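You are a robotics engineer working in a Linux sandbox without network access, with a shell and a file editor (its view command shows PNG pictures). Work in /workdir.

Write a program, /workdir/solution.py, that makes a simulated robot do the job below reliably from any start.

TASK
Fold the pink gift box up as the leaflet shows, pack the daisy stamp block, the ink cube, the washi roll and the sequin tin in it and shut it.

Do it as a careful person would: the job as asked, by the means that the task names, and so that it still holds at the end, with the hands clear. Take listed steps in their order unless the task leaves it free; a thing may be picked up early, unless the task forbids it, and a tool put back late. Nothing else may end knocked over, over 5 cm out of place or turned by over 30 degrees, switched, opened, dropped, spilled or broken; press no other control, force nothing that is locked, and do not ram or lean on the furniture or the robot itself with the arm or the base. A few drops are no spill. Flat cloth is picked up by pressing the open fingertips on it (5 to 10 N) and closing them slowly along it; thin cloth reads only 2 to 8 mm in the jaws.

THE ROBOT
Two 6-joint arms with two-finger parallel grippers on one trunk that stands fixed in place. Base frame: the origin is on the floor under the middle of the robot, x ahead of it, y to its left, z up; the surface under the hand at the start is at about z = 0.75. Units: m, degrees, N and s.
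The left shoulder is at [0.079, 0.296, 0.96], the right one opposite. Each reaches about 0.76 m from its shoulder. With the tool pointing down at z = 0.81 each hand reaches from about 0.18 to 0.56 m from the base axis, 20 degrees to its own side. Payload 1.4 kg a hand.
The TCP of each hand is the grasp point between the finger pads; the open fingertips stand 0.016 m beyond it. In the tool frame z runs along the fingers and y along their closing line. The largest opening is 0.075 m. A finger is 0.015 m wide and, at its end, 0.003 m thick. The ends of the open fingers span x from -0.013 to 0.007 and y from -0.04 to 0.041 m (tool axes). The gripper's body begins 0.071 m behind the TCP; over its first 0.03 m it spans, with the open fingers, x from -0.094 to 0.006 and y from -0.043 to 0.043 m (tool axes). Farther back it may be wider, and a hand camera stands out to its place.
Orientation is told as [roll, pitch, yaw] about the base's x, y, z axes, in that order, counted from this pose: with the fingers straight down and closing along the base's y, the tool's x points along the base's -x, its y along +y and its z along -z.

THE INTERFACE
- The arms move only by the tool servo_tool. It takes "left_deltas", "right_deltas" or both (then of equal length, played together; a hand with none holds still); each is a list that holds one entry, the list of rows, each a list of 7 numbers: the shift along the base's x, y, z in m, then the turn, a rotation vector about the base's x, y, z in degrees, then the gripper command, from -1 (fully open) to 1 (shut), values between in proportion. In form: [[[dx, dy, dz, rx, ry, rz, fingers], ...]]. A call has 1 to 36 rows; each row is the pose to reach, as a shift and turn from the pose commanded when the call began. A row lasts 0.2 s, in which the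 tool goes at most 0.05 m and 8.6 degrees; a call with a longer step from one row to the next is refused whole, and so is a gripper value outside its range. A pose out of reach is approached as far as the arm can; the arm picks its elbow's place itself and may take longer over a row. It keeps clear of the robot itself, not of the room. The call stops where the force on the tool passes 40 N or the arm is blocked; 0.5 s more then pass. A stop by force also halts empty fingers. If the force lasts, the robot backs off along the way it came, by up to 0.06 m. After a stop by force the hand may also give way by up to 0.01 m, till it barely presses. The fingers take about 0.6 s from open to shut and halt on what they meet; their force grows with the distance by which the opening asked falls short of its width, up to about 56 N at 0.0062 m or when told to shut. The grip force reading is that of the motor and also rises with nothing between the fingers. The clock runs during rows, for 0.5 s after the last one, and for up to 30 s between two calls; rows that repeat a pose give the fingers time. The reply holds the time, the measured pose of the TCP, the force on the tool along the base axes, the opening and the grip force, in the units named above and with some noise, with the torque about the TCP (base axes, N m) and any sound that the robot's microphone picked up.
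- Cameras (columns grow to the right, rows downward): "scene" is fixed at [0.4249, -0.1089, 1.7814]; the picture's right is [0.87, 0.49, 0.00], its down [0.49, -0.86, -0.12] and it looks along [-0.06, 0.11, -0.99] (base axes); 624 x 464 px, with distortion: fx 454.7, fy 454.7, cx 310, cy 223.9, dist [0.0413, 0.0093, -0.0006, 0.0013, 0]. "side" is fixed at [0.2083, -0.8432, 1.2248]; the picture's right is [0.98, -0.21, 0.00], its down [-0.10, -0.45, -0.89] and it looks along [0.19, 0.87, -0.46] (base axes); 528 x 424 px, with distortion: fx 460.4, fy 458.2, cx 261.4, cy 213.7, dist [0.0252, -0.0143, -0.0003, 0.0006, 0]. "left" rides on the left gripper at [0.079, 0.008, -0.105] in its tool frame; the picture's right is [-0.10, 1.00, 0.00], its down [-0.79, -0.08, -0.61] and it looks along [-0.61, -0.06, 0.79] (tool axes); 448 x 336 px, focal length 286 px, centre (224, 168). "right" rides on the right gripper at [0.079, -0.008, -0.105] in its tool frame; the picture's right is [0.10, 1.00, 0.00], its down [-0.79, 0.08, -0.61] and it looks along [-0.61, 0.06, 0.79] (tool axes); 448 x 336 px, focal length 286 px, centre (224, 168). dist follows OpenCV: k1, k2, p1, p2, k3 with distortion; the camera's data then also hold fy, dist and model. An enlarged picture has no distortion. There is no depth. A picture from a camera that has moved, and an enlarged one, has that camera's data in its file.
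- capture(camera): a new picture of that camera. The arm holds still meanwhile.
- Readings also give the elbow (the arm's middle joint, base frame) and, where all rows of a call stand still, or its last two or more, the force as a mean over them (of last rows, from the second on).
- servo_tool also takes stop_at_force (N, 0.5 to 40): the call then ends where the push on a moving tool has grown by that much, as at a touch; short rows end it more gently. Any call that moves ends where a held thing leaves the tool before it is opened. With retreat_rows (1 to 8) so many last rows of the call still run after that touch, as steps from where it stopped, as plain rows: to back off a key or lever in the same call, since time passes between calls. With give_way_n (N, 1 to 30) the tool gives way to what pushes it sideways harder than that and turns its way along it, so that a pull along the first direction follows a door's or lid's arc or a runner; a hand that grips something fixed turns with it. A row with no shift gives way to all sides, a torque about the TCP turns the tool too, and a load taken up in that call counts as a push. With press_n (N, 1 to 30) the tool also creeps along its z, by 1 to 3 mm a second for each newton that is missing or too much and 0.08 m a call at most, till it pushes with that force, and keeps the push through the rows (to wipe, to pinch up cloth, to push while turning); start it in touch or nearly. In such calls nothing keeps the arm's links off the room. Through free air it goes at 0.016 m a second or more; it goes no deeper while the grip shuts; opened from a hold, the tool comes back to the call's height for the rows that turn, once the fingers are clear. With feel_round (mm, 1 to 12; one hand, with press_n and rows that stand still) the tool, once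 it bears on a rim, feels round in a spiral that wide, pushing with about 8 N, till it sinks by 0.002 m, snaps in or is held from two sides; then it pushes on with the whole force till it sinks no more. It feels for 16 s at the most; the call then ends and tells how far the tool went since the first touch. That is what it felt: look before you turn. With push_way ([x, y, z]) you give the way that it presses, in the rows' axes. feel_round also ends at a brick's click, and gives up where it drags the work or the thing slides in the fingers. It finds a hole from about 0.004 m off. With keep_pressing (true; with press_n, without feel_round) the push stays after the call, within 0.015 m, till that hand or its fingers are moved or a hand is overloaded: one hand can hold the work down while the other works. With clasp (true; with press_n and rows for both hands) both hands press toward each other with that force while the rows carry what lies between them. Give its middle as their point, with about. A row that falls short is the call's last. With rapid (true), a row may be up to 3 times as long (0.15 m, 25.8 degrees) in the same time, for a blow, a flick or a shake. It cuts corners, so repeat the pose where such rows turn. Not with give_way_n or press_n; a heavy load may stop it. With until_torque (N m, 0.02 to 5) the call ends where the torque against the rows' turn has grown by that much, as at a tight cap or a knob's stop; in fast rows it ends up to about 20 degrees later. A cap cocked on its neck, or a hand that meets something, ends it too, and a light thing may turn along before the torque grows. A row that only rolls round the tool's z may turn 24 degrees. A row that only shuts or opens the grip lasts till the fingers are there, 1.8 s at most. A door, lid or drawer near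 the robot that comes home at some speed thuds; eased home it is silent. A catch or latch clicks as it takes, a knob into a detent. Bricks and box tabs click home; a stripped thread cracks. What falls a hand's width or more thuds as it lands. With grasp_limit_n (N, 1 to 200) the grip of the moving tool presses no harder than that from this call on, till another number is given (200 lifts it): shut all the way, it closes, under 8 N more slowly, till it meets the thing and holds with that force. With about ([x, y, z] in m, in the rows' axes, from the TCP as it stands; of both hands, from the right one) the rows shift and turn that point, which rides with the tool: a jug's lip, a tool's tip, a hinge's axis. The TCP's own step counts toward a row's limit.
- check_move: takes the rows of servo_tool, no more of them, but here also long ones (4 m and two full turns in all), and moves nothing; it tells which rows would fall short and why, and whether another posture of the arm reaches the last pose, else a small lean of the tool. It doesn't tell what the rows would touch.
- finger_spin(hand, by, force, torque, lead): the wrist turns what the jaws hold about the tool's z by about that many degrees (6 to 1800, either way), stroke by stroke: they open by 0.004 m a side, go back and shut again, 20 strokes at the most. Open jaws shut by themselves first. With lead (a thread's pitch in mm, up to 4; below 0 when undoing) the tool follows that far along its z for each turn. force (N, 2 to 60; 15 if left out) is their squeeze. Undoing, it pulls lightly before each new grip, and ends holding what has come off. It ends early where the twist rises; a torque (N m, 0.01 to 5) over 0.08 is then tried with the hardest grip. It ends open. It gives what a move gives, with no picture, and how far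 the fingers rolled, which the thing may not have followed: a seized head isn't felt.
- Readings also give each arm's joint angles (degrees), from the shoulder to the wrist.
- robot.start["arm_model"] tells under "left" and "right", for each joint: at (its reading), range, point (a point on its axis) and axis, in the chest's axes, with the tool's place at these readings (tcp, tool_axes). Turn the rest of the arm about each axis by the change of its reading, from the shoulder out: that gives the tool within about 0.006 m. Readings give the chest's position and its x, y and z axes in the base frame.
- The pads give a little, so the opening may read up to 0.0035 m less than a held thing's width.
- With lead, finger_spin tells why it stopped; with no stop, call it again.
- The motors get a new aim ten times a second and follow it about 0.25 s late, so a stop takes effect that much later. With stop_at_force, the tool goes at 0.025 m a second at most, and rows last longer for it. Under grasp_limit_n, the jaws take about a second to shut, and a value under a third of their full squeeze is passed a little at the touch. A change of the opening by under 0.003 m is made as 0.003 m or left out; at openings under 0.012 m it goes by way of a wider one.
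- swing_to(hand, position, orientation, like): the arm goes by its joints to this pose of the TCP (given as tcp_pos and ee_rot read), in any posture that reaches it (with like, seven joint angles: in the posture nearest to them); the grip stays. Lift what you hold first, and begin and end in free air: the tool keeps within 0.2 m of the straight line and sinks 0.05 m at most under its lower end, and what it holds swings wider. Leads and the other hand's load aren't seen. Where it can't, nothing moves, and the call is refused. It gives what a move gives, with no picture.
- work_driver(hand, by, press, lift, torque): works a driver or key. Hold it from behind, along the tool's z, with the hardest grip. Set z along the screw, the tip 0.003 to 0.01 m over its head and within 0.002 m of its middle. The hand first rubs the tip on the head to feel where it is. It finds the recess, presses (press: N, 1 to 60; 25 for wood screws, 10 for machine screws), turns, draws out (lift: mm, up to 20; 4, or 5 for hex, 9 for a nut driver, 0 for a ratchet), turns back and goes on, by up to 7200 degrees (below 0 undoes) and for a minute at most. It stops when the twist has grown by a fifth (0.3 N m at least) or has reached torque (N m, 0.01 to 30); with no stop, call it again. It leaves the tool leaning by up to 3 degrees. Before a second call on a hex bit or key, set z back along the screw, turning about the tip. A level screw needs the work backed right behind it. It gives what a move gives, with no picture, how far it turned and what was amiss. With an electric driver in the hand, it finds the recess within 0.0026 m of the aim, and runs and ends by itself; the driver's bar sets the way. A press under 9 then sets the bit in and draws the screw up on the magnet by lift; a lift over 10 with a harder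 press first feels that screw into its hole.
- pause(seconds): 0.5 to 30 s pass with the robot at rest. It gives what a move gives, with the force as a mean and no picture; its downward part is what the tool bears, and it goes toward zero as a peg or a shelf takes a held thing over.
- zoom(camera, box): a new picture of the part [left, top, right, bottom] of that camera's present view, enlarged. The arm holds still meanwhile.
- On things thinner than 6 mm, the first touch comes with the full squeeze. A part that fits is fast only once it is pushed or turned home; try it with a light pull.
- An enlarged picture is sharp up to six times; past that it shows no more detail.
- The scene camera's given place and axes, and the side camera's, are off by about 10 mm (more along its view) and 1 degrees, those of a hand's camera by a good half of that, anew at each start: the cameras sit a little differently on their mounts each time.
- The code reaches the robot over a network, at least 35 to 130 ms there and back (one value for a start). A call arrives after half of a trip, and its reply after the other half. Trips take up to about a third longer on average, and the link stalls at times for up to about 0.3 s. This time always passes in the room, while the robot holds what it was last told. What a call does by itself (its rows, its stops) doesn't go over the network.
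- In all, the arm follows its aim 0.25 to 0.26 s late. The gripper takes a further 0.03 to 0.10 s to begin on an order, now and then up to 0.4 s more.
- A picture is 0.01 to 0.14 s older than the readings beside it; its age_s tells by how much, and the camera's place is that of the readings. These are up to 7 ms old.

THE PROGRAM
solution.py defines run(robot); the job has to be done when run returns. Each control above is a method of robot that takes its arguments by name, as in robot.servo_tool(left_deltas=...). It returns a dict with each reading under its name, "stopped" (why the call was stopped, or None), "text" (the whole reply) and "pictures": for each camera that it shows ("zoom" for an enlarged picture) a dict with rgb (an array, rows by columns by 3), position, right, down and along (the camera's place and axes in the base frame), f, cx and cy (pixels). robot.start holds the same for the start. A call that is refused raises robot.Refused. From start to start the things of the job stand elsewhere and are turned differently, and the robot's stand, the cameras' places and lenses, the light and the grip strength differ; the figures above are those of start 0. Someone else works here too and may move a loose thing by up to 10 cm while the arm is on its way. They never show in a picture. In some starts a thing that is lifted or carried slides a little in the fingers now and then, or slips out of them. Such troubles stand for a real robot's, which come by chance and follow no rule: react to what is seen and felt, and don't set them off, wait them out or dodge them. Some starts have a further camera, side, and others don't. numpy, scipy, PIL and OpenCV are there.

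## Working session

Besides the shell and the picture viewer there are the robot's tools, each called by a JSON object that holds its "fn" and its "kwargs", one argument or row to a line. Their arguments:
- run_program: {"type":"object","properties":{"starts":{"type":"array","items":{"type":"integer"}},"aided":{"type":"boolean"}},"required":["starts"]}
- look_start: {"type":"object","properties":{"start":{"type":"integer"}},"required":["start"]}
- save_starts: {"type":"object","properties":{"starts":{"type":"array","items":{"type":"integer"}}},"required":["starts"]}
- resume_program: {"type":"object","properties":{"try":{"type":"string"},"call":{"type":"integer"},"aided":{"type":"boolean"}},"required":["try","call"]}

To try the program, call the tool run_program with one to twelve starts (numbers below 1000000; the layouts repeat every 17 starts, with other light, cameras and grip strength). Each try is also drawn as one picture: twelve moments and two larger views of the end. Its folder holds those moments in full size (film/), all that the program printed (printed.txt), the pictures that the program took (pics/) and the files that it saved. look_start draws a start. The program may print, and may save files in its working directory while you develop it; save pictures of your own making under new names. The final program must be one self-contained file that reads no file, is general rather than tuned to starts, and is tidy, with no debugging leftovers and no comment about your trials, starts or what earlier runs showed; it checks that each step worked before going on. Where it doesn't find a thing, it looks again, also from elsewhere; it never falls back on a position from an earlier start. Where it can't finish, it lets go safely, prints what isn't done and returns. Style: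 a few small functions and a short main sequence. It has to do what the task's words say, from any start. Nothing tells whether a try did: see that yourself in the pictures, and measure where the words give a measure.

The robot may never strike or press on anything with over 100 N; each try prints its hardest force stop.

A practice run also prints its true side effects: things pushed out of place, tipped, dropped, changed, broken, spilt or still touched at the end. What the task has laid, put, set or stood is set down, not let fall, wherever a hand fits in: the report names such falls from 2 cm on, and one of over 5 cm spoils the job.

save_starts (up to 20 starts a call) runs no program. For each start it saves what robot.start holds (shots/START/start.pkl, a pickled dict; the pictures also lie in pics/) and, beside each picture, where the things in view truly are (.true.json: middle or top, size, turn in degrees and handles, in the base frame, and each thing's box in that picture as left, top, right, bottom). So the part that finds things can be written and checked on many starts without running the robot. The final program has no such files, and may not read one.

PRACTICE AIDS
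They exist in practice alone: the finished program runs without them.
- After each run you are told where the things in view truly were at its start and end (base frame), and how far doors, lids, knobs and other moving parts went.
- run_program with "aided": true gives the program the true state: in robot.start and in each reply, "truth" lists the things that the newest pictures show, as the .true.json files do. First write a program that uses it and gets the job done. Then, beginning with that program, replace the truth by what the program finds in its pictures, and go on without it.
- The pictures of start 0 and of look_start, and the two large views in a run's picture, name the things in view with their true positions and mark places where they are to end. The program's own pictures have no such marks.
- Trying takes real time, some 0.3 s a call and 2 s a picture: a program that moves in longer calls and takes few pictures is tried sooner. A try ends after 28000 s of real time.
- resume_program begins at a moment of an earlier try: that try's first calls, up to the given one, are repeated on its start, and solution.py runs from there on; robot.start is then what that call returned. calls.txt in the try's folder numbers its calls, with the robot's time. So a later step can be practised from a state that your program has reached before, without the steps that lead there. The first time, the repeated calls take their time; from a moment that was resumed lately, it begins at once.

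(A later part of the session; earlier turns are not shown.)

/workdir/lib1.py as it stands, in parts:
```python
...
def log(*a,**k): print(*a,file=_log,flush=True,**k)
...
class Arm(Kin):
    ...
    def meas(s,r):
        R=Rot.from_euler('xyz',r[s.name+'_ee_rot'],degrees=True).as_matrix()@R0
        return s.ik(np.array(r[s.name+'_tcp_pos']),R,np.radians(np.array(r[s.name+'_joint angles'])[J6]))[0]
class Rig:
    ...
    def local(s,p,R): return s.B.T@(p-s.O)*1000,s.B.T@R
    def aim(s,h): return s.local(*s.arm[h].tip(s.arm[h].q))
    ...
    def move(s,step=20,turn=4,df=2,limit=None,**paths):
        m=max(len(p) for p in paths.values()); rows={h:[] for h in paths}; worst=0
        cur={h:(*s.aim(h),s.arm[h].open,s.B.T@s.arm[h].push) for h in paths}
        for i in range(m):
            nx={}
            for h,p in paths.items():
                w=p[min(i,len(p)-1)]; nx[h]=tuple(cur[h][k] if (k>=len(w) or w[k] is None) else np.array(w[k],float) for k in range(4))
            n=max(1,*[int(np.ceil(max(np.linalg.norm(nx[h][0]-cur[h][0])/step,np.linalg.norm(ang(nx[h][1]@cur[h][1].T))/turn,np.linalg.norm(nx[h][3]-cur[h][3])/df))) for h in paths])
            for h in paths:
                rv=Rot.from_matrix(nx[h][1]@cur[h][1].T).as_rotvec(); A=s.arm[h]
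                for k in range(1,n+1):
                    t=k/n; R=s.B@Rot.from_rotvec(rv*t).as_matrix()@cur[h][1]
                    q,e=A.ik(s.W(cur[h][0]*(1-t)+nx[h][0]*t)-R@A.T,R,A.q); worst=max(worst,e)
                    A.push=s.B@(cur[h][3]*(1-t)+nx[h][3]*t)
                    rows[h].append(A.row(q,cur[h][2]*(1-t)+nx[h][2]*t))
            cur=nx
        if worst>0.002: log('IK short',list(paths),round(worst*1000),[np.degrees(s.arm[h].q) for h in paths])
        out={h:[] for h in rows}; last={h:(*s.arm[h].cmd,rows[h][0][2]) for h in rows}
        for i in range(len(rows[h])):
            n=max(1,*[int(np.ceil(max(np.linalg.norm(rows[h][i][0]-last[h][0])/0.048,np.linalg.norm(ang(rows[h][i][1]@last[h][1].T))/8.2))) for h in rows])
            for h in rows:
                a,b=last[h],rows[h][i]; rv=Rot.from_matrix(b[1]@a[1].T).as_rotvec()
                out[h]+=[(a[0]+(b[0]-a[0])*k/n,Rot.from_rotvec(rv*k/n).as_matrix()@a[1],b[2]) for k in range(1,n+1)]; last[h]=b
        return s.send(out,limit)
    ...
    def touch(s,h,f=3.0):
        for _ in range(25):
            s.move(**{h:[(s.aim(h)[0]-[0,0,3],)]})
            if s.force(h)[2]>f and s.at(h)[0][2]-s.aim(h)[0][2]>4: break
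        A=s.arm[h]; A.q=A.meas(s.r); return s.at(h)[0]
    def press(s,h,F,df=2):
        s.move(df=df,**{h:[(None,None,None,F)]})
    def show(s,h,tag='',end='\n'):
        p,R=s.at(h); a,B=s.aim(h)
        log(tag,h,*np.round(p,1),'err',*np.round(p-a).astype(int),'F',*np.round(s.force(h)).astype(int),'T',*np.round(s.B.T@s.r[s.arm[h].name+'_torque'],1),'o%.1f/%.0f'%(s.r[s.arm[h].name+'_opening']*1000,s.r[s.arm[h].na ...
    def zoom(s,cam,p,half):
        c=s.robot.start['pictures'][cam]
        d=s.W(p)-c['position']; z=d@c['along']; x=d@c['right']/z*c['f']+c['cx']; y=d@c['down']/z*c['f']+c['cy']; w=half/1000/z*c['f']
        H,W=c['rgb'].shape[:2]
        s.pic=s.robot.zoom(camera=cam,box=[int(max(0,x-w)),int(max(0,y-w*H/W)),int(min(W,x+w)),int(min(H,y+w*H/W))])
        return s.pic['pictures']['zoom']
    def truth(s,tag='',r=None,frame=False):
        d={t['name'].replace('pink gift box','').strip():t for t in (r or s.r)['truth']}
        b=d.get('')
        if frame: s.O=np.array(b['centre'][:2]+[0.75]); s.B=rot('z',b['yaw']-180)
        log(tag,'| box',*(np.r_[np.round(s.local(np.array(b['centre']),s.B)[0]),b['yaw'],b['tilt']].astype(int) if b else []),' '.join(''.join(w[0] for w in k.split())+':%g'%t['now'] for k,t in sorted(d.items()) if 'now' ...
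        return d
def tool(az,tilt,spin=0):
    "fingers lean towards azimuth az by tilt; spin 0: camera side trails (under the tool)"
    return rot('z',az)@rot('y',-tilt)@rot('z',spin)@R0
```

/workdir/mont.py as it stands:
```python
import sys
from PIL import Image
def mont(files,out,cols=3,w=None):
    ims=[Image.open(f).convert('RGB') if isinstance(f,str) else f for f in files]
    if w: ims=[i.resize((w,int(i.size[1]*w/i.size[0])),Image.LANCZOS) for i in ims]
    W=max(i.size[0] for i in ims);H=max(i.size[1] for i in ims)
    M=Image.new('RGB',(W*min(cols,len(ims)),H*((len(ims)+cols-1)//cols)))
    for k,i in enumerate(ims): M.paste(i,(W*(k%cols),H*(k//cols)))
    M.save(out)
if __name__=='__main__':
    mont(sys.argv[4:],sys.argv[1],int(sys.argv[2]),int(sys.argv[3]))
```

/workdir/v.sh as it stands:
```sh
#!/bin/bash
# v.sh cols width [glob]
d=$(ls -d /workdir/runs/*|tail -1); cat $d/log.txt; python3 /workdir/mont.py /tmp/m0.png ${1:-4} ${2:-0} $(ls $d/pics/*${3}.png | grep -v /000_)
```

{"fn": "run_program", "kwargs": {
  "starts": [10],
  "aided": true
}}

```text
start 10: the program ran to its end; ended at 83 s after 46 calls; force stops 0; side effects: none; picture: runs/016_start10/film.png
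truly, at the start (base frame, m): pink gift box middle [0.477, -0.131, 0.751], turned 176.0 degrees; daisy stamp block middle [0.346, 0.181, 0.768], turned 109.0 degrees; pink gift box inside top [0.477, -0.133, 0.753], turned 176.0 degrees; ink cube middle [0.326, 0.258, 0.768], turned 99.0 degrees; washi roll middle [0.433, 0.203, 0.768], turned -75.0 degrees; sequin tin middle [0.413, 0.281, 0.767], turned 115.0 degrees; order board middle [0.38, 0.231, 0.754], turned 105.0 degrees; pink gift box right front ear middle [0.365, -0.011, 0.751], turned to -0.0 degrees (shut 90.0, open 0.0); pink gift box right side middle [0.357, -0.123, 0.751], turned to 0.0 degrees (shut 90.0, open 0.0); pink gift box inner wall middle [0.489, 0.034, 0.751], turned to 0.0 degrees (shut 90.0, open 0.0); pink gift box right back ear middle [0.349, -0.233, 0.751], turned to 0.0 degrees (shut 90.0, open 0.0); pink gift box front wall middle [0.485, -0.021, 0.751], turned to -0.0 degrees (shut 90.0, open 0.0); pink gift box wall top middle [0.487, 0.007, 0.751], turned to -0.0 degrees (shut 90.0, open 0.0); pink gift box back wall middle [0.469, -0.242, 0.751], turned to -0.0 degrees (shut 90.0, open 0.0); pink gift box right lid wing middle [0.351, -0.342, 0.751], turned to 0.0 degrees (shut 90.0, open 0.0); pink gift box left front ear middle [0.605, -0.027, 0.751], turned to -0.0 degrees (shut 90.0, open 0.0)
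truly, at the end (base frame, m): pink gift box middle [0.466, -0.133, 0.752], turned 177.0 degrees; daisy stamp block middle [0.346, 0.181, 0.768], turned 109.0 degrees; pink gift box inside top [0.466, -0.135, 0.753], turned 177.0 degrees; ink cube middle [0.326, 0.258, 0.768], turned 99.0 degrees; washi roll middle [0.433, 0.203, 0.768], turned -75.0 degrees; sequin tin middle [0.413, 0.281, 0.767], turned 115.0 degrees; pink gift box right side middle [0.346, -0.127, 0.757], turned to 13.6 degrees (shut 90.0, open 0.0); pink gift box right back ear middle [0.34, -0.237, 0.757], turned to 0.0 degrees (shut 90.0, open 0.0); pink gift box right front ear middle [0.352, -0.015, 0.757], turned to 0.0 degrees (shut 90.0, open 0.0); pink gift box back wall middle [0.46, -0.244, 0.752], turned to -0.0 degrees (shut 90.0, open 0.0); pink gift box front wall middle [0.471, -0.022, 0.752], turned to -0.0 degrees (shut 90.0, open 0.0); pink gift box wall top middle [0.473, 0.005, 0.751], turned to 0.0 degrees (shut 90.0, open 0.0); pink gift box inner wall middle [0.474, 0.032, 0.751], turned to 0.0 degrees (shut 90.0, open 0.0); order board middle [0.38, 0.231, 0.754], turned 105.0 degrees; pink gift box right lid wing middle [0.344, -0.346, 0.752], turned to 0.0 degrees (shut 90.0, open 0.0); pink gift box left side middle [0.586, -0.139, 0.752], turned to 0.0 degrees (shut 90.0, open 0.0)
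truly, parts that move: pink gift box right front ear turns from 90 (shut) to 0 (open) degrees: -0 at the start, -0 to -0 on the way, 0 at the end; pink gift box right side turns from 90 (shut) to 0 (open) degrees: 0 at the start, 0 to 45.4 on the way, 13.6 at the end; pink gift box inner wall turns from 90 (shut) to 0 (open) degrees: 0 at the start, 0 to 0 on the way, 0 at the end; pink gift box right back ear turns from 90 (shut) to 0 (open) degrees: 0 at the start, 0 to 0 on the way, 0 at the end; pink gift box front wall turns from 90 (shut) to 0 (open) degrees: -0 at the start, -0 to -0 on the way, -0 at the end; pink gift box wall top turns from 90 (shut) to 0 (open) degrees: -0 at the start, -0 to -0 on the way, 0 at the end; pink gift box back wall turns from 90 (shut) to 0 (open) degrees: -0 at the start, -0 to -0 on the way, -0 at the end; pink gift box right lid wing turns from 90 (shut) to 0 (open) degrees: 0 at the start, 0 to 0 on the way, 0 at the end
```

```bash
cd /workdir && ./v.sh 6 270 zoom
```

```text
 | box 0 0 1 176 0 
shut R -111.5 -19.7 0.1 err -3 0 0 F -3 -1 26 T 0.0 -0.2 0.0 o66.2/9 | box -4 1 1 176 0 
rolled R -67.3 -16.0 3.2 err 11 3 5 F 1 0 24 T -0.1 -0.5 0.0 o40.3/0 | box -4 1 1 176 0 rs:11.2
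back R -81.8 -19.3 -2.1 err -3 0 -1 F 4 0 20 T -0.0 0.6 0.1 o72.4/0 | box -5 1 2 176 0 rs:11.2
shut R -83.1 -19.4 -1.9 err -5 0 0 F 1 -1 20 T -0.0 -0.2 0.2 o61.6/10 | box -10 0 1 176 0 rs:11.1
rolled R -85.0 -16.2 7.8 err 3 3 9 F -2 1 28 T -0.1 -0.8 0.0 o57.2/11 | box -10 0 1 176 0 rs:45.4
back R -90.0 -19.6 -1.8 err -2 0 0 F 3 0 22 T -0.0 0.6 0.1 o67.7/0 | box -10 0 1 176 0 rs:17.8
 | box -10 0 1 176 0 rs:17.8
pinch R -119.1 -21.4 10.7 err -3 -1 -1 F 1 2 -1 T -0.0 0.0 0.0 o0.0/4 | box 12 -3 2 176 0 rs:17.7
0 R -107.4 -19.1 -0.7 err 5 1 -1 F -1 -1 0 T -0.0 -0.0 -0.0 o0.0/5 | box 12 -3 2 176 0 rs:17.6
open R -111.1 -21.2 -0.1 err 1 -1 0 F -1 -1 1 T 0.0 -0.0 0.0 o59.8/0 | box -10 -2 2 177 0 rs:11.3
later R -111.1 -21.2 -0.1 err 1 -1 0 F -1 -1 1 T 0.0 -0.0 0.0 o59.8/0 | box -10 -2 2 177 0 rs:11.3
-15 R -109.5 -20.2 -1.7 err 3 0 -2 F -2 -2 0 T -0.0 -0.0 -0.0 o0.0/0 | box -10 -2 2 177 0 rs:13.6
open R -114.2 -20.9 0.3 err -2 -1 0 F -3 0 0 T -0.0 -0.0 -0.0 o60.5/0 | box -10 -2 2 177 0 rs:13.6
later R -114.2 -20.9 0.3 err -2 -1 0 F -3 0 0 T -0.0 -0.0 -0.0 o60.5/0 | box -10 -2 2 177 0 rs:13.6
-30 R -108.4 -17.4 1.6 err 4 3 2 F -1 0 2 T -0.0 -0.0 -0.0 o0.0/7 | box -10 -2 2 177 0 rs:13.6
open R -132.1 -18.6 18.7 err -20 1 19 F -2 1 6 T 0.0 -0.1 0.0 o59.8/0 | box -10 -3 1 177 0 rs:13.6
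later R -132.1 -18.6 18.7 err -20 1 19 F -2 1 6 T 0.0 -0.1 0.0 o59.8/0 | box -10 -3 1 177 0 rs:13.6
```

View /tmp/m0.png

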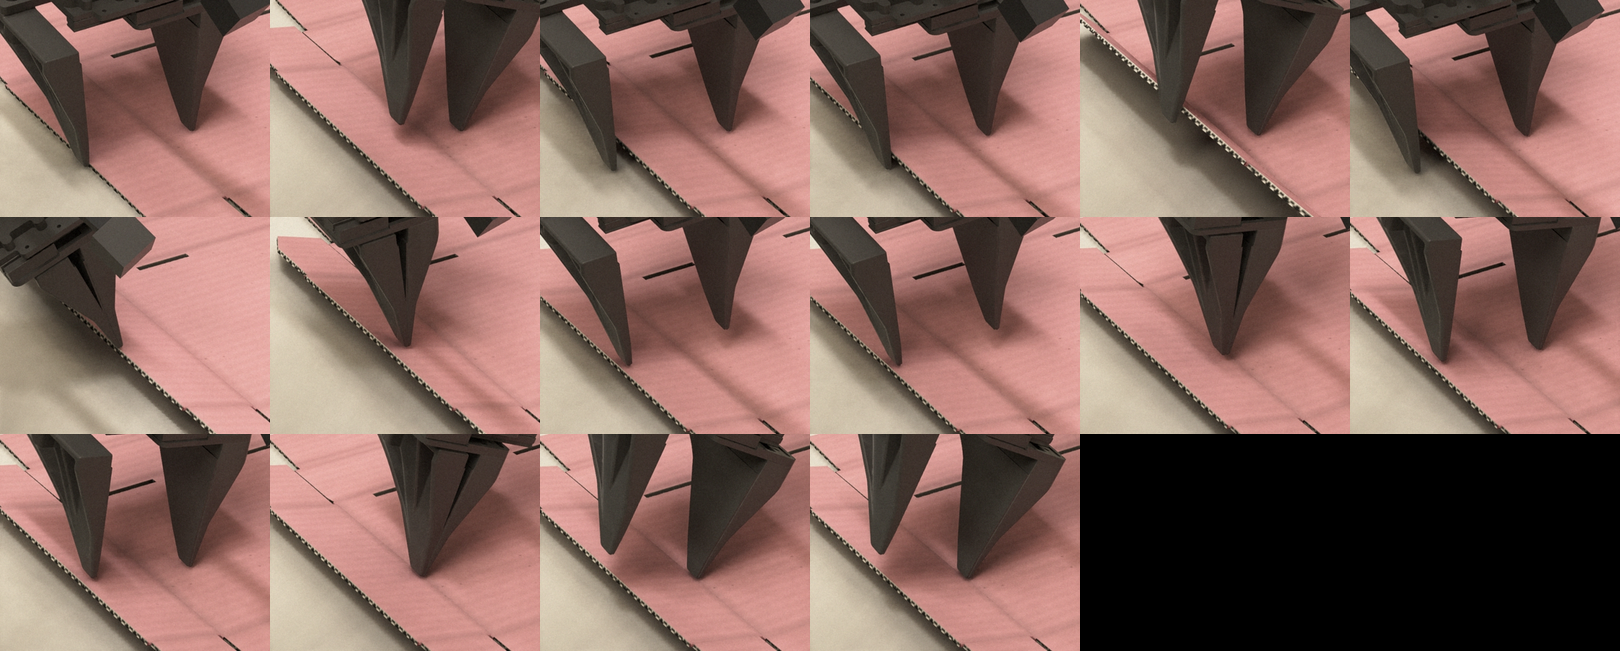

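```bash
cd /workdir && cat lib1.py > solution.py && cat >> solution.py <<'E'
def run(robot):
    g=Rig(robot); g.truth(frame=True)
    V=-20; A=g.arm['R']
    def look(tag,half=75):
        g.show('R',tag,''); g.zoom('side',[100,V,25],half); return g.truth(r=g.pic)
    g.move(R=[([115,V,150],tool(0,0,30),75),([115,V,16],tool(0,2,90))],step=12)
    g.touch('R',2)
    g.press('R',[0,0,-20],4); look('press')
    for k in (22,30,40,50):
        g.move(R=[(None,None,0),(),()],limit=14); look('shut')
        o=g.r['right_opening']; A.q=A.meas(g.r); A.T=TIP+[0,o/2,0]; p=g.aim('R')[0]
        g.move(R=[(p,tool(0,k,90))],turn=5); look('rolled')
        g.move(R=[(None,None,75),()]); look('open'); A.T=TIP+[0,.0375,0]
        g.move(R=[(p,tool(0,2,90))],turn=5); look('back')
E
```

```text
(no output)
```

{"fn": "run_program", "kwargs": {
  "starts": [10],
  "aided": true
}}

```text
start 10: the program crashed; ended at 58 s after 32 calls; force stops 1, the hardest at 54 N; side effects: none; picture: runs/017_start10/film.png
truly, at the start (base frame, m): pink gift box middle [0.477, -0.131, 0.751], turned 176.0 degrees; daisy stamp block middle [0.346, 0.181, 0.768], turned 109.0 degrees; pink gift box inside top [0.477, -0.133, 0.753], turned 176.0 degrees; ink cube middle [0.326, 0.258, 0.768], turned 99.0 degrees; washi roll middle [0.433, 0.203, 0.768], turned -75.0 degrees; sequin tin middle [0.413, 0.281, 0.767], turned 115.0 degrees; order board middle [0.38, 0.231, 0.754], turned 105.0 degrees; pink gift box right front ear middle [0.365, -0.011, 0.751], turned to -0.0 degrees (shut 90.0, open 0.0); pink gift box right side middle [0.357, -0.123, 0.751], turned to 0.0 degrees (shut 90.0, open 0.0); pink gift box inner wall middle [0.489, 0.034, 0.751], turned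 to 0.0 degrees (shut 90.0, open 0.0); pink gift box right back ear middle [0.349, -0.233, 0.751], turned to 0.0 degrees (shut 90.0, open 0.0); pink gift box front wall middle [0.485, -0.021, 0.751], turned to -0.0 degrees (shut 90.0, open 0.0); pink gift box wall top middle [0.487, 0.007, 0.751], turned to -0.0 degrees (shut 90.0, open 0.0); pink gift box back wall middle [0.469, -0.242, 0.751], turned to -0.0 degrees (shut 90.0, open 0.0); pink gift box right lid wing middle [0.351, -0.342, 0.751], turned to 0.0 degrees (shut 90.0, open 0.0); pink gift box left front ear middle [0.605, -0.027, 0.751], turned to -0.0 degrees (shut 90.0, open 0.0)
truly, at the end (base frame, m): pink gift box middle [0.46, -0.14, 0.752], turned 175.0 degrees; daisy stamp block middle [0.346, 0.181, 0.768], turned 109.0 degrees; pink gift box inside top [0.46, -0.142, 0.753], turned 175.0 degrees; ink cube middle [0.326, 0.258, 0.768], turned 99.0 degrees; washi roll middle [0.433, 0.203, 0.768], turned -75.0 degrees; sequin tin middle [0.413, 0.281, 0.767], turned 115.0 degrees; pink gift box left side middle [0.58, -0.151, 0.752], turned to 0.1 degrees (shut 90.0, open 0.0); pink gift box back wall middle [0.451, -0.251, 0.752], turned to -0.0 degrees (shut 90.0, open 0.0); pink gift box front wall middle [0.47, -0.03, 0.752], turned to 0.1 degrees (shut 90.0, open 0.0); pink gift box left back ear middle [0.571, -0.26, 0.752], turned to 0.1 degrees (shut 90.0, open 0.0); pink gift box left front ear middle [0.59, -0.039, 0.752], turned to 0.0 degrees (shut 90.0, open 0.0); pink gift box wall top middle [0.472, -0.003, 0.752], turned to -0.0 degrees (shut 90.0, open 0.0); pink gift box right side middle [0.34, -0.13, 0.752], turned to 0.1 degrees (shut 90.0, open 0.0); pink gift box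 inner wall middle [0.474, 0.024, 0.752], turned to -0.0 degrees (shut 90.0, open 0.0); pink gift box right back ear middle [0.331, -0.24, 0.752], turned to 0.1 degrees (shut 90.0, open 0.0); pink gift box right front ear middle [0.35, -0.018, 0.752], turned to 0.0 degrees (shut 90.0, open 0.0)
truly, parts that move: pink gift box right front ear turns from 90 (shut) to 0 (open) degrees: -0 at the start, -0 to -0 on the way, 0 at the end; pink gift box right side turns from 90 (shut) to 0 (open) degrees: 0 at the start, 0 to 0.1 on the way, 0.1 at the end; pink gift box inner wall turns from 90 (shut) to 0 (open) degrees: 0 at the start, 0 to 0 on the way, -0 at the end; pink gift box right back ear turns from 90 (shut) to 0 (open) degrees: 0 at the start, 0 to 0.1 on the way, 0.1 at the end; pink gift box front wall turns from 90 (shut) to 0 (open) degrees: -0 at the start, -0 to 0.1 on the way, 0.1 at the end; pink gift box wall top turns from 90 (shut) to 0 (open) degrees: -0 at the start, -0 to -0 on the way, -0 at the end; pink gift box back wall turns from 90 (shut) to 0 (open) degrees: -0 at the start, -0 to -0 on the way, -0 at the end; pink gift box right lid wing turns from 90 (shut) to 0 (open) degrees: 0 at the start, 0 to 0 on the way, 0 at the end
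Traceback (most recent call last):
  File "solution.py", line 141, in run
    g.move(R=[(p,tool(0,k,90))],turn=5); look('rolled')
    ~~~~~~^^^^^^^^^^^^^^^^^^^^^^^^^^^^^
  File "solution.py", line 95, in move
    return s.send(out,limit)
           ~~~~~~^^^^^^^^^^^
  File "solution.py", line 65, in send
    if extra: log('TEXT',extra); s.bad=getattr(s,'bad',0)+1; assert s.bad<3
                                                                    ^^^^^^^
AssertionError
```

```bash
cd /workdir && ./v.sh 6 270 zoom
```

```text
 | box 0 0 1 176 0 
IK short ['R'] 82 [array([ 19.07,  76.49,  27.57,  73.58,  90.79, -67.03])]
press R 78.7 -33.2 7.9 err -19 -6 -10 F 0 0 24 T 0.0 0.8 -0.0 o74.9/0 | box 0 0 1 176 0 
shut R 52.1 -35.7 2.2 err -45 -9 -15 F -4 0 24 T -0.0 0.1 -0.0 o18.7/9 | box 3 0 1 176 0 
TEXT ['stopped in row 6 (right hand): the arm was blocked (hand on something outside); the commanded pose is now the measured one']
STOP stopped in row 6 (right hand): the arm was blocked (hand on something outside); the commanded pose is now the measured one
rolled R 74.2 -14.4 21.2 err 0 0 0 F -3 -2 0 T -0.0 -0.1 -0.0 o0.0/10 | box 3 0 2 176 0 
open R 47.7 -25.1 5.0 err -27 -11 -16 F 0 -2 14 T -0.0 0.2 0.0 o74.2/0 | box 2 0 1 176 0 
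back R 5.5 -34.2 -10.0 err -37 2 -13 F -7 -1 16 T 0.0 0.5 0.1 o74.9/2 | box 2 0 1 176 0 
shut R 17.0 -22.1 5.0 err -26 14 2 F -6 1 20 T -0.1 0.0 -0.0 o1.4/6 | box 11 0 1 176 0 
rolled R 66.8 -8.2 10.6 err 13 14 9 F 6 1 12 T -0.1 -0.2 0.0 o0.0/42 | box 3 -1 1 176 0 
open R 64.9 -24.2 10.4 err 11 -2 8 F 4 -2 14 T -0.0 0.1 0.1 o73.8/0 | box -1 1 1 176 0 
back R 15.4 -34.2 -16.6 err -38 -12 -19 F -5 -1 16 T -0.0 0.5 0.0 o74.9/0 | box 14 8 1 176 0 
shut R 86.1 11.7 22.6 err 32 34 21 F -4 1 24 T -0.0 0.0 -0.0 o0.0/4 | box 26 15 1 175 0 
IK short ['R'] 349 [array([ 27.54, 118.  ,   2.  ,  88.  , 109.96, -64.1 ])]
TEXT ['stopped in row 4 (right hand): the force on the tool passed its limit at 54 N (the readings are from after the stop); the commanded pose is now the measured one']
STOP stopped in row 4 (right hand): the force on the tool passed its limit at 54 N (the readings are from after the stop); the commanded pose is now the measured one
rolled R 123.5 11.3 -1.3 err 0 0 0 F -4 -1 -1 T -0.0 -0.1 0.0 o0.0/0 | box 26 15 2 175 0 
open R 123.6 15.9 6.2 err 0 5 7 F 0 0 20 T -0.0 0.5 -0.1 o74.2/0 | box 25 15 1 175 0 
IK short ['R'] 61 [array([ 20.17,  74.14,  30.37,  68.44,  90.87, -66.8 ])]
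back R 89.1 11.2 0.6 err 20 24 -17 F 4 3 6 T 0.1 0.1 -0.1 o74.2/0 | box 20 11 1 175 0 
shut R 57.9 0.3 -1.1 err -11 13 -19 F -1 1 3 T -0.0 0.0 -0.0 o0.0/2 | box 21 1 1 175 0 
TEXT ['stopped in row 11 (right hand): the arm was blocked (hand on something outside); the commanded pose is now the measured one']
```

View /tmp/m0.png

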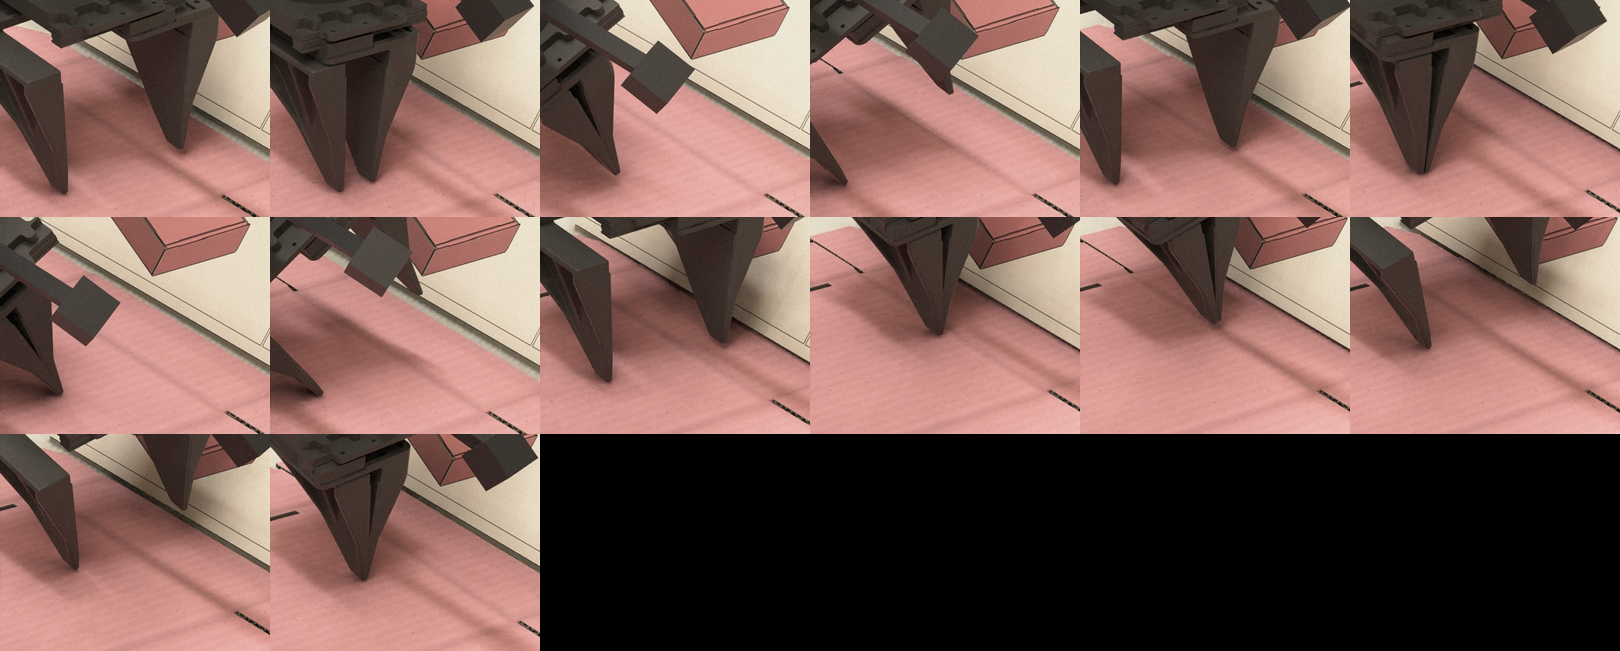

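```bash
cd /workdir && sed -i "s/if worst>0.002: log('IK short',list(paths),round(worst\*1000),\[np.degrees(s.arm\[h\].q) for h in paths\])/if worst>0.002: log('IK short',list(paths),round(worst*1000),[np.degrees(s.arm[h].q) for h in paths]); assert worst<0.01/" lib1.py && cat lib1.py > solution.py && cat >> solution.py <<'E'
def run(robot):
    g=Rig(robot); g.truth(frame=True)
    V=-20; A=g.arm['R']
    def look(tag,half=75):
        g.show('R',tag,''); g.zoom('side',[-112,V,25],half); return g.truth(r=g.pic)
    g.move(R=[([-107,V,150],tool(0,0,30),75),([-107,V,12],tool(0,-2,90))],step=12)
    g.touch('R',2)
    g.press('R',[0,0,-20],4)
    for k in range(4):
        g.move(R=[(None,None,0),(),()],limit=14)
        o=g.r['right_opening']; A.q=A.meas(g.r); A.T=TIP+[0,-o/2,0]; p=g.aim('R')[0]
        g.move(R=[(p,tool(0,-32,90))],turn=5); look('rolled')
        g.move(R=[(None,None,75),()]); look('open'); A.T=TIP+[0,-.0375,0]
        g.press('R',[0,0,0],5); g.move(R=[(p+[0,0,15],tool(0,-2,90))],turn=5); robot.pause(seconds=3); d=look('back')
        A.T=TIP.copy(); a=d['right side']['now']
        u=g.local(np.array(d['']['centre']),g.B)[0][0]-96.5-48*np.cos(np.radians(a))+36
        g.move(R=[([u,V,12],)]); g.touch('R',2); g.press('R',[0,0,-20],4)
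E
```

```text
(no output)
```

{"fn": "run_program", "kwargs": {
  "starts": [10],
  "aided": true
}}

```text
start 10: the program ran to its end; ended at 115 s after 76 calls; force stops 0; side effects: none; picture: runs/018_start10/film.png
truly, at the start (base frame, m): pink gift box middle [0.477, -0.131, 0.751], turned 176.0 degrees; daisy stamp block middle [0.346, 0.181, 0.768], turned 109.0 degrees; pink gift box inside top [0.477, -0.133, 0.753], turned 176.0 degrees; ink cube middle [0.326, 0.258, 0.768], turned 99.0 degrees; washi roll middle [0.433, 0.203, 0.768], turned -75.0 degrees; sequin tin middle [0.413, 0.281, 0.767], turned 115.0 degrees; order board middle [0.38, 0.231, 0.754], turned 105.0 degrees; pink gift box right front ear middle [0.365, -0.011, 0.751], turned to -0.0 degrees (shut 90.0, open 0.0); pink gift box right side middle [0.357, -0.123, 0.751], turned to 0.0 degrees (shut 90.0, open 0.0); pink gift box inner wall middle [0.489, 0.034, 0.751], turned to 0.0 degrees (shut 90.0, open 0.0); pink gift box right back ear middle [0.349, -0.233, 0.751], turned to 0.0 degrees (shut 90.0, open 0.0); pink gift box front wall middle [0.485, -0.021, 0.751], turned to -0.0 degrees (shut 90.0, open 0.0); pink gift box wall top middle [0.487, 0.007, 0.751], turned to -0.0 degrees (shut 90.0, open 0.0); pink gift box back wall middle [0.469, -0.242, 0.751], turned to -0.0 degrees (shut 90.0, open 0.0); pink gift box right lid wing middle [0.351, -0.342, 0.751], turned to 0.0 degrees (shut 90.0, open 0.0); pink gift box left front ear middle [0.605, -0.027, 0.751], turned to -0.0 degrees (shut 90.0, open 0.0)
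truly, at the end (base frame, m): pink gift box middle [0.458, -0.13, 0.751], turned 177.0 degrees; daisy stamp block middle [0.346, 0.181, 0.768], turned 109.0 degrees; pink gift box inside top [0.458, -0.132, 0.753], turned 177.0 degrees; ink cube middle [0.326, 0.258, 0.768], turned 99.0 degrees; washi roll middle [0.433, 0.203, 0.768], turned -75.0 degrees; sequin tin middle [0.413, 0.281, 0.767], turned 115.0 degrees; pink gift box right side middle [0.347, -0.125, 0.771], turned to 52.4 degrees (shut 90.0, open 0.0); pink gift box right back ear middle [0.342, -0.235, 0.77], turned to 0.0 degrees (shut 90.0, open 0.0); pink gift box right front ear middle [0.353, -0.013, 0.771], turned to 0.0 degrees (shut 90.0, open 0.0); pink gift box back wall middle [0.453, -0.241, 0.752], turned to 0.0 degrees (shut 90.0, open 0.0); pink gift box front wall middle [0.464, -0.019, 0.752], turned to 0.0 degrees (shut 90.0, open 0.0); pink gift box wall top middle [0.465, 0.008, 0.752], turned to -0.0 degrees (shut 90.0, open 0.0); pink gift box inner wall middle [0.466, 0.035, 0.752], turned to -0.0 degrees (shut 90.0, open 0.0); pink gift box right lid wing middle [0.338, -0.344, 0.752], turned to 0.0 degrees (shut 90.0, open 0.0); order board middle [0.38, 0.231, 0.754], turned 105.0 degrees; pink gift box left side middle [0.579, -0.136, 0.752], turned to 0.0 degrees (shut 90.0, open 0.0)
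truly, parts that move: pink gift box right front ear turns from 90 (shut) to 0 (open) degrees: -0 at the start, -0 to -0 on the way, 0 at the end; pink gift box right side turns from 90 (shut) to 0 (open) degrees: 0 at the start, 0 to 107 on the way, 52.4 at the end; pink gift box inner wall turns from 90 (shut) to 0 (open) degrees: 0 at the start, 0 to 0 on the way, -0 at the end; pink gift box right back ear turns from 90 (shut) to 0 (open) degrees: 0 at the start, 0 to 0 on the way, 0 at the end; pink gift box front wall turns from 90 (shut) to 0 (open) degrees: -0 at the start, -0 to -0 on the way, 0 at the end; pink gift box wall top turns from 90 (shut) to 0 (open) degrees: -0 at the start, -0 to -0 on the way, -0 at the end; pink gift box back wall turns from 90 (shut) to 0 (open) degrees: -0 at the start, -0 to -0 on the way, 0 at the end; pink gift box right lid wing turns from 90 (shut) to 0 (open) degrees: 0 at the start, 0 to 0 on the way, 0 at the end
```

```bash
cd /workdir && ./v.sh 6 270 zoom
```

```text
 | box 0 0 1 176 0 
rolled R -62.3 -15.2 0.9 err 16 4 3 F 1 0 24 T -0.1 -0.4 0.0 o27.7/0 | box -5 1 1 176 0 rs:12.5
open R -81.8 -15.2 11.6 err -3 4 13 F -1 1 28 T -0.0 -0.9 0.1 o73.8/0 | box -5 1 1 176 0 rs:12.5
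back R -86.9 -22.1 11.1 err -8 -3 -2 F 2 1 -1 T 0.0 0.0 0.0 o74.9/0 | box -5 1 1 176 0 rs:12.5
rolled R -81.8 -17.7 8.2 err 3 5 10 F -1 0 26 T -0.1 -0.7 0.0 o57.2/10 | box -10 1 1 177 0 rs:51.3
open R -88.9 -17.8 12.2 err -5 5 14 F -1 2 28 T -0.0 -0.9 0.0 o73.8/0 | box -10 1 1 177 0 rs:21.6
back R -92.0 -25.6 11.2 err -8 -3 -2 F 2 1 0 T 0.0 0.1 0.0 o74.9/0 | box -10 0 2 177 0 rs:21.6
rolled R -82.5 -16.4 7.5 err 4 5 9 F -1 1 26 T -0.0 -0.7 0.1 o55.8/8 | box -14 1 1 177 0 rs:62.8
open R -92.4 -15.8 12.7 err -6 6 14 F -2 2 28 T -0.0 -0.9 0.1 o73.4/0 | box -14 1 1 177 0 rs:27.9
back R -94.7 -24.1 11.4 err -8 -3 -2 F 1 2 -1 T 0.0 0.0 0.0 o74.9/0 | box -14 0 1 177 0 rs:27.9
rolled R -73.1 -15.8 0.8 err 14 5 2 F 1 0 24 T 0.0 -0.3 0.1 o25.9/0 | box -18 1 1 177 0 rs:107
open R -93.0 -15.9 12.5 err -5 5 14 F -1 2 29 T -0.0 -0.9 0.1 o73.1/0 | box -18 1 1 177 0 rs:52.4
back R -94.7 -23.1 11.3 err -7 -2 -2 F 1 1 -1 T 0.0 0.0 0.1 o74.5/0 | box -19 0 1 177 0 rs:52.4
```

View /tmp/m0.png

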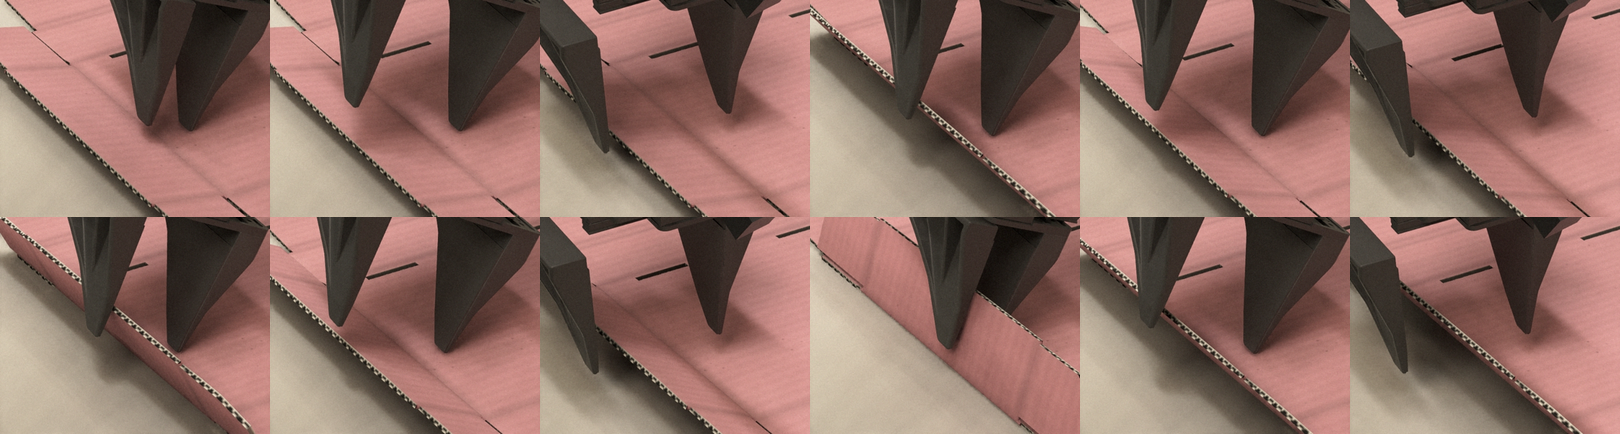

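```bash
cd /workdir && cat lib1.py > solution.py && cat >> solution.py <<'E'
def run(robot):
    g=Rig(robot); g.truth(frame=True)
    V=-20; A=g.arm['R']
    def look(tag,half=85):
        g.show('R',tag,''); g.zoom('side',[-102,V,25],half); return g.truth(r=g.pic)
    g.move(R=[([-107,V,150],tool(0,0,30),75),([-107,V,12],tool(0,-2,90))],step=12)
    g.touch('R',2)
    g.press('R',[0,0,-20],4)
    for k in range(5):
        g.move(R=[(None,None,0),(),()],limit=14)
        o=g.r['right_opening']; A.q=A.meas(g.r); A.T=TIP+[0,-o/2,0]; p=g.aim('R')[0]
        g.move(R=[(p,tool(0,-32,90))],turn=5); d=look('rolled')
        if k>=2: robot.pause(seconds=25); look('held')
        g.move(R=[(None,None,75),()]); A.T=TIP+[0,-.0375,0]
        g.press('R',[0,0,0],5); g.move(R=[(p+[0,0,15],tool(0,-2,90))],turn=5); d=look('back')
        A.T=TIP.copy(); a=d['right side']['now']
        c=g.local(np.array(d['']['centre']),g.B)[0][0]-96.5; u=c-48*np.cos(np.radians(a))+36
        if a>45: break
        g.move(R=[([u,V,12],)]); g.touch('R',2); g.press('R',[0,0,-20],4)
    g.move(R=[([c-5,V,22],tool(0,20,90),50),(None,None,0),(),()],limit=25); look('pinch')
    g.move(R=[([c+3,V,22],tool(0,0,90)),([c+16,V,19],tool(0,-34,90))]); look('over')
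    g.move(R=[([c+25,V,35],None,6),([c+40,V,38],tool(0,-20,90),6),([c+40,V,25],tool(0,0,90),0)],step=5); look('push')
    g.move(R=[([c+45,V,12],)],step=4); look('push')
    g.move(R=[([c+45,V,-10],)],step=4); look('push')
    g.move(R=[([c+45,V,90],)],step=8); look('off')
E
```

```text
(no output)
```

{"fn": "run_program", "kwargs": {
  "starts": [10],
  "aided": true
}}

```text
start 10: the program crashed; ended at 151 s after 66 calls; force stops 0; side effects: kit box right side is still touched; picture: runs/019_start10/film.png
truly, at the start (base frame, m): pink gift box middle [0.477, -0.131, 0.751], turned 176.0 degrees; daisy stamp block middle [0.346, 0.181, 0.768], turned 109.0 degrees; pink gift box inside top [0.477, -0.133, 0.753], turned 176.0 degrees; ink cube middle [0.326, 0.258, 0.768], turned 99.0 degrees; washi roll middle [0.433, 0.203, 0.768], turned -75.0 degrees; sequin tin middle [0.413, 0.281, 0.767], turned 115.0 degrees; order board middle [0.38, 0.231, 0.754], turned 105.0 degrees; pink gift box right front ear middle [0.365, -0.011, 0.751], turned to -0.0 degrees (shut 90.0, open 0.0); pink gift box right side middle [0.357, -0.123, 0.751], turned to 0.0 degrees (shut 90.0, open 0.0); pink gift box inner wall middle [0.489, 0.034, 0.751], turned to 0.0 degrees (shut 90.0, open 0.0); pink gift box right back ear middle [0.349, -0.233, 0.751], turned to 0.0 degrees (shut 90.0, open 0.0); pink gift box front wall middle [0.485, -0.021, 0.751], turned to -0.0 degrees (shut 90.0, open 0.0); pink gift box wall top middle [0.487, 0.007, 0.751], turned to -0.0 degrees (shut 90.0, open 0.0); pink gift box back wall middle [0.469, -0.242, 0.751], turned to -0.0 degrees (shut 90.0, open 0.0); pink gift box right lid wing middle [0.351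, -0.342, 0.751], turned to 0.0 degrees (shut 90.0, open 0.0); pink gift box left front ear middle [0.605, -0.027, 0.751], turned to -0.0 degrees (shut 90.0, open 0.0)
truly, at the end (base frame, m): pink gift box middle [0.469, -0.143, 0.754], turned 172.0 degrees; daisy stamp block middle [0.346, 0.181, 0.768], turned 109.0 degrees; pink gift box inside top [0.469, -0.145, 0.756], turned 172.0 degrees; ink cube middle [0.326, 0.258, 0.768], turned 99.0 degrees; washi roll middle [0.433, 0.203, 0.768], turned -75.0 degrees; sequin tin middle [0.413, 0.281, 0.767], turned 115.0 degrees; pink gift box right side middle [0.363, -0.129, 0.776], turned to 64.9 degrees (shut 90.0, open 0.0); pink gift box right back ear middle [0.348, -0.238, 0.773], turned to 0.0 degrees (shut 90.0, open 0.0); pink gift box right front ear middle [0.379, -0.018, 0.779], turned to 0.0 degrees (shut 90.0, open 0.0); pink gift box back wall middle [0.453, -0.253, 0.752], turned to 1.2 degrees (shut 90.0, open 0.0); pink gift box front wall middle [0.484, -0.034, 0.757], turned to 0.1 degrees (shut 90.0, open 0.0); pink gift box wall top middle [0.488, -0.007, 0.758], turned to -0.0 degrees (shut 90.0, open 0.0); order board middle [0.38, 0.231, 0.754], turned 105.0 degrees; pink gift box inner wall middle [0.492, 0.02, 0.758], turned to -0.0 degrees (shut 90.0, open 0.0); pink gift box right lid wing middle [0.329, -0.345, 0.752], turned to 0.0 degrees (shut 90.0, open 0.0); pink gift box left side middle [0.588, -0.16, 0.754], turned to 0.0 degrees (shut 90.0, open 0.0)
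truly, parts that move: pink gift box right front ear turns from 90 (shut) to 0 (open) degrees: -0 at the start, -0 to -0 on the way, 0 at the end; pink gift box right side turns from 90 (shut) to 0 (open) degrees: 0 at the start, 0 to 117.4 on the way, 64.9 at the end; pink gift box inner wall turns from 90 (shut) to 0 (open) degrees: 0 at the start, 0 to 0 on the way, -0 at the end; pink gift box right back ear turns from 90 (shut) to 0 (open) degrees: 0 at the start, 0 to 0 on the way, 0 at the end; pink gift box front wall turns from 90 (shut) to 0 (open) degrees: -0 at the start, -0 to 0.1 on the way, 0.1 at the end; pink gift box wall top turns from 90 (shut) to 0 (open) degrees: -0 at the start, -0 to -0 on the way, -0 at the end; pink gift box back wall turns from 90 (shut) to 0 (open) degrees: -0 at the start, -0 to 1.2 on the way, 1.2 at the end; pink gift box right lid wing turns from 90 (shut) to 0 (open) degrees: 0 at the start, 0 to 0 on the way, 0 at the end
Traceback (most recent call last):
  File "solution.py", line 150, in run
    g.move(R=[([c+3,V,22],tool(0,0,90)),([c+16,V,19],tool(0,-34,90))]); look('over')
    ~~~~~~^^^^^^^^^^^^^^^^^^^^^^^^^^^^^^^^^^^^^^^^^^^^^^^^^^^^^^^^^^^^
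  File "solution.py", line 88, in move
    if worst>0.002: log('IK short',list(paths),round(worst*1000),[np.degrees(s.arm[h].q) for h in paths]); assert worst<0.01
                                                                                                                  ^^^^^^^^^^
AssertionError
```

```bash
cd /workdir && ./v.sh 6 270 zoom
```

```text
 | box 0 0 1 176 0 
rolled R -57.9 -14.5 -1.5 err 21 4 0 F 5 0 23 T -0.2 -0.1 0.0 o15.1/0 | box -5 1 1 176 0 rs:12.7
back R -87.6 -22.1 11.1 err -9 -3 -2 F 2 1 -1 T 0.0 0.0 0.0 o74.9/0 | box -6 1 2 176 0 rs:12.7
rolled R -84.0 -17.5 8.3 err 2 5 10 F -1 1 27 T -0.1 -0.7 -0.0 o56.2/10 | box -10 1 1 177 0 rs:50.7
back R -94.5 -25.0 10.8 err -8 -2 -3 F 2 1 -1 T -0.0 0.0 0.0 o74.9/0 | box -11 1 2 177 0 rs:21.1
rolled R -83.7 -16.4 7.4 err 4 5 9 F -3 1 26 T -0.0 -0.6 -0.0 o54.7/8 | box -15 1 1 177 0 rs:62.1
held R -83.7 -16.4 7.4 err 4 5 9 F -3 1 26 T -0.0 -0.6 -0.0 o54.7/8 | box -15 1 1 177 0 rs:57.5
back R -94.6 -23.9 11.7 err -7 -2 -2 F 1 1 0 T -0.0 0.1 0.0 o74.5/0 | box -12 -2 1 177 0 rs:32.9
rolled R -64.8 -16.0 -0.2 err 18 5 1 F 1 0 24 T 0.0 -0.2 0.1 o20.9/7 | box -16 -1 1 177 0 rs:117.4
held R -64.8 -16.0 -0.2 err 18 5 1 F 1 0 24 T 0.0 -0.2 0.1 o20.9/7 | box -12 -1 1 177 0 rs:115.2
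back R -86.5 -21.9 11.1 err -4 -1 -2 F 2 2 -1 T 0.0 0.1 0.1 o74.9/0 | box -9 -4 2 177 0 rs:66.7
pinch R -108.3 -20.9 23.8 err 2 -1 2 F 1 1 0 T -0.1 -0.0 0.0 o2.5/28 | box -7 -13 4 172 1 bw:1.2 rs:64.9
IK short ['R'] 18 [array([ 23.62,  69.23,  50.39,  88.  ,  74.98, -66.55])]
```

View /tmp/m0.png

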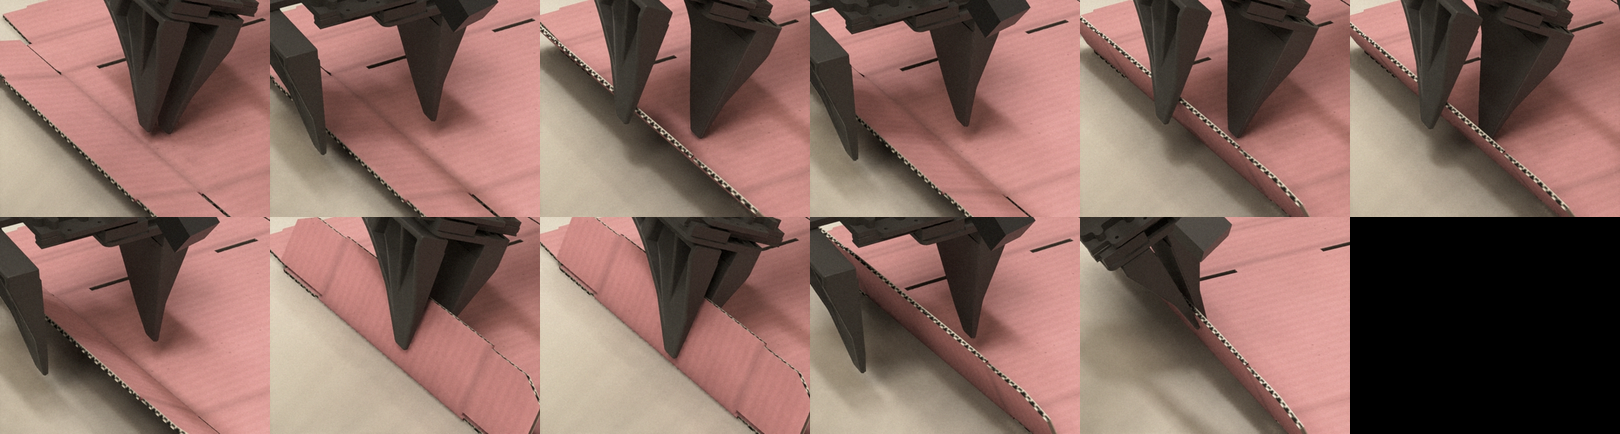

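```bash
cd /workdir && cat lib1.py > solution.py && cat >> solution.py <<'E'
def run(robot):
    g=Rig(robot); g.truth(frame=True)
    V=-20; A=g.arm['R']
    def look(tag,half=85):
        g.show('R',tag,''); g.zoom('side',[-102,V,25],half); return g.truth(r=g.pic)
    g.move(R=[([-107,V,150],tool(0,0,30),75),([-107,V,12],tool(0,-2,90))],step=12)
    g.touch('R',2)
    g.press('R',[0,0,-20],4)
    for k in range(5):
        g.move(R=[(None,None,0),(),()],limit=16)
        o=g.r['right_opening']; A.q=A.meas(g.r); A.T=TIP+[0,-o/2,0]; p=g.aim('R')[0]
        g.move(R=[(p,tool(0,-32,90))],turn=5); d=look('rolled')
        if d['right side']['now']>95: break
        g.move(R=[(None,None,75),()]); A.T=TIP+[0,-.0375,0]
        g.press('R',[0,0,0],5); g.move(R=[(p+[0,0,15],tool(0,-2,90))],turn=5); d=g.truth()
        d=look('back'); A.T=TIP.copy(); a=d['right side']['now']
        c=g.local(np.array(d['']['centre']),g.B)[0][0]-96.5; u=c-48*np.cos(np.radians(a))+39
        g.move(R=[([u,V,12],)]); g.touch('R',2); g.press('R',[0,0,-20],4)
    g.move(R=[(),(),(),()]); d=look('more')
    c=g.local(np.array(d['']['centre']),g.B)[0][0]-96.5
    o=g.r['right_opening']; A.q=A.meas(g.r); A.T=TIP+[0,o/2,0]; log(c,g.aim('R')[0]); p=g.aim('R')[0]
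    g.move(R=[(None,None,None,[0,0,-6])],df=5)
    for dp,t,oo in (([5,0,-3],-22,30),([10,0,-8],-12,45),([13,0,-14],-4,55),([15,0,-22],4,55),([15,0,-34],8,55)):
        A.T=TIP+[0,oo/2000,0]
        g.move(R=[(p+dp,tool(0,t,90),oo)],step=4,turn=3); look('down')
    for hold in (0,10,30,90):
        for _ in range(hold//10): robot.pause(seconds=10)
        look(hold)
        g.move(R=[(p+[10,0,70],None,None,[0,0,0])],step=10); look('off')
        break
    robot.pause(seconds=30); look('later')
E
```

```text
(no output)
```

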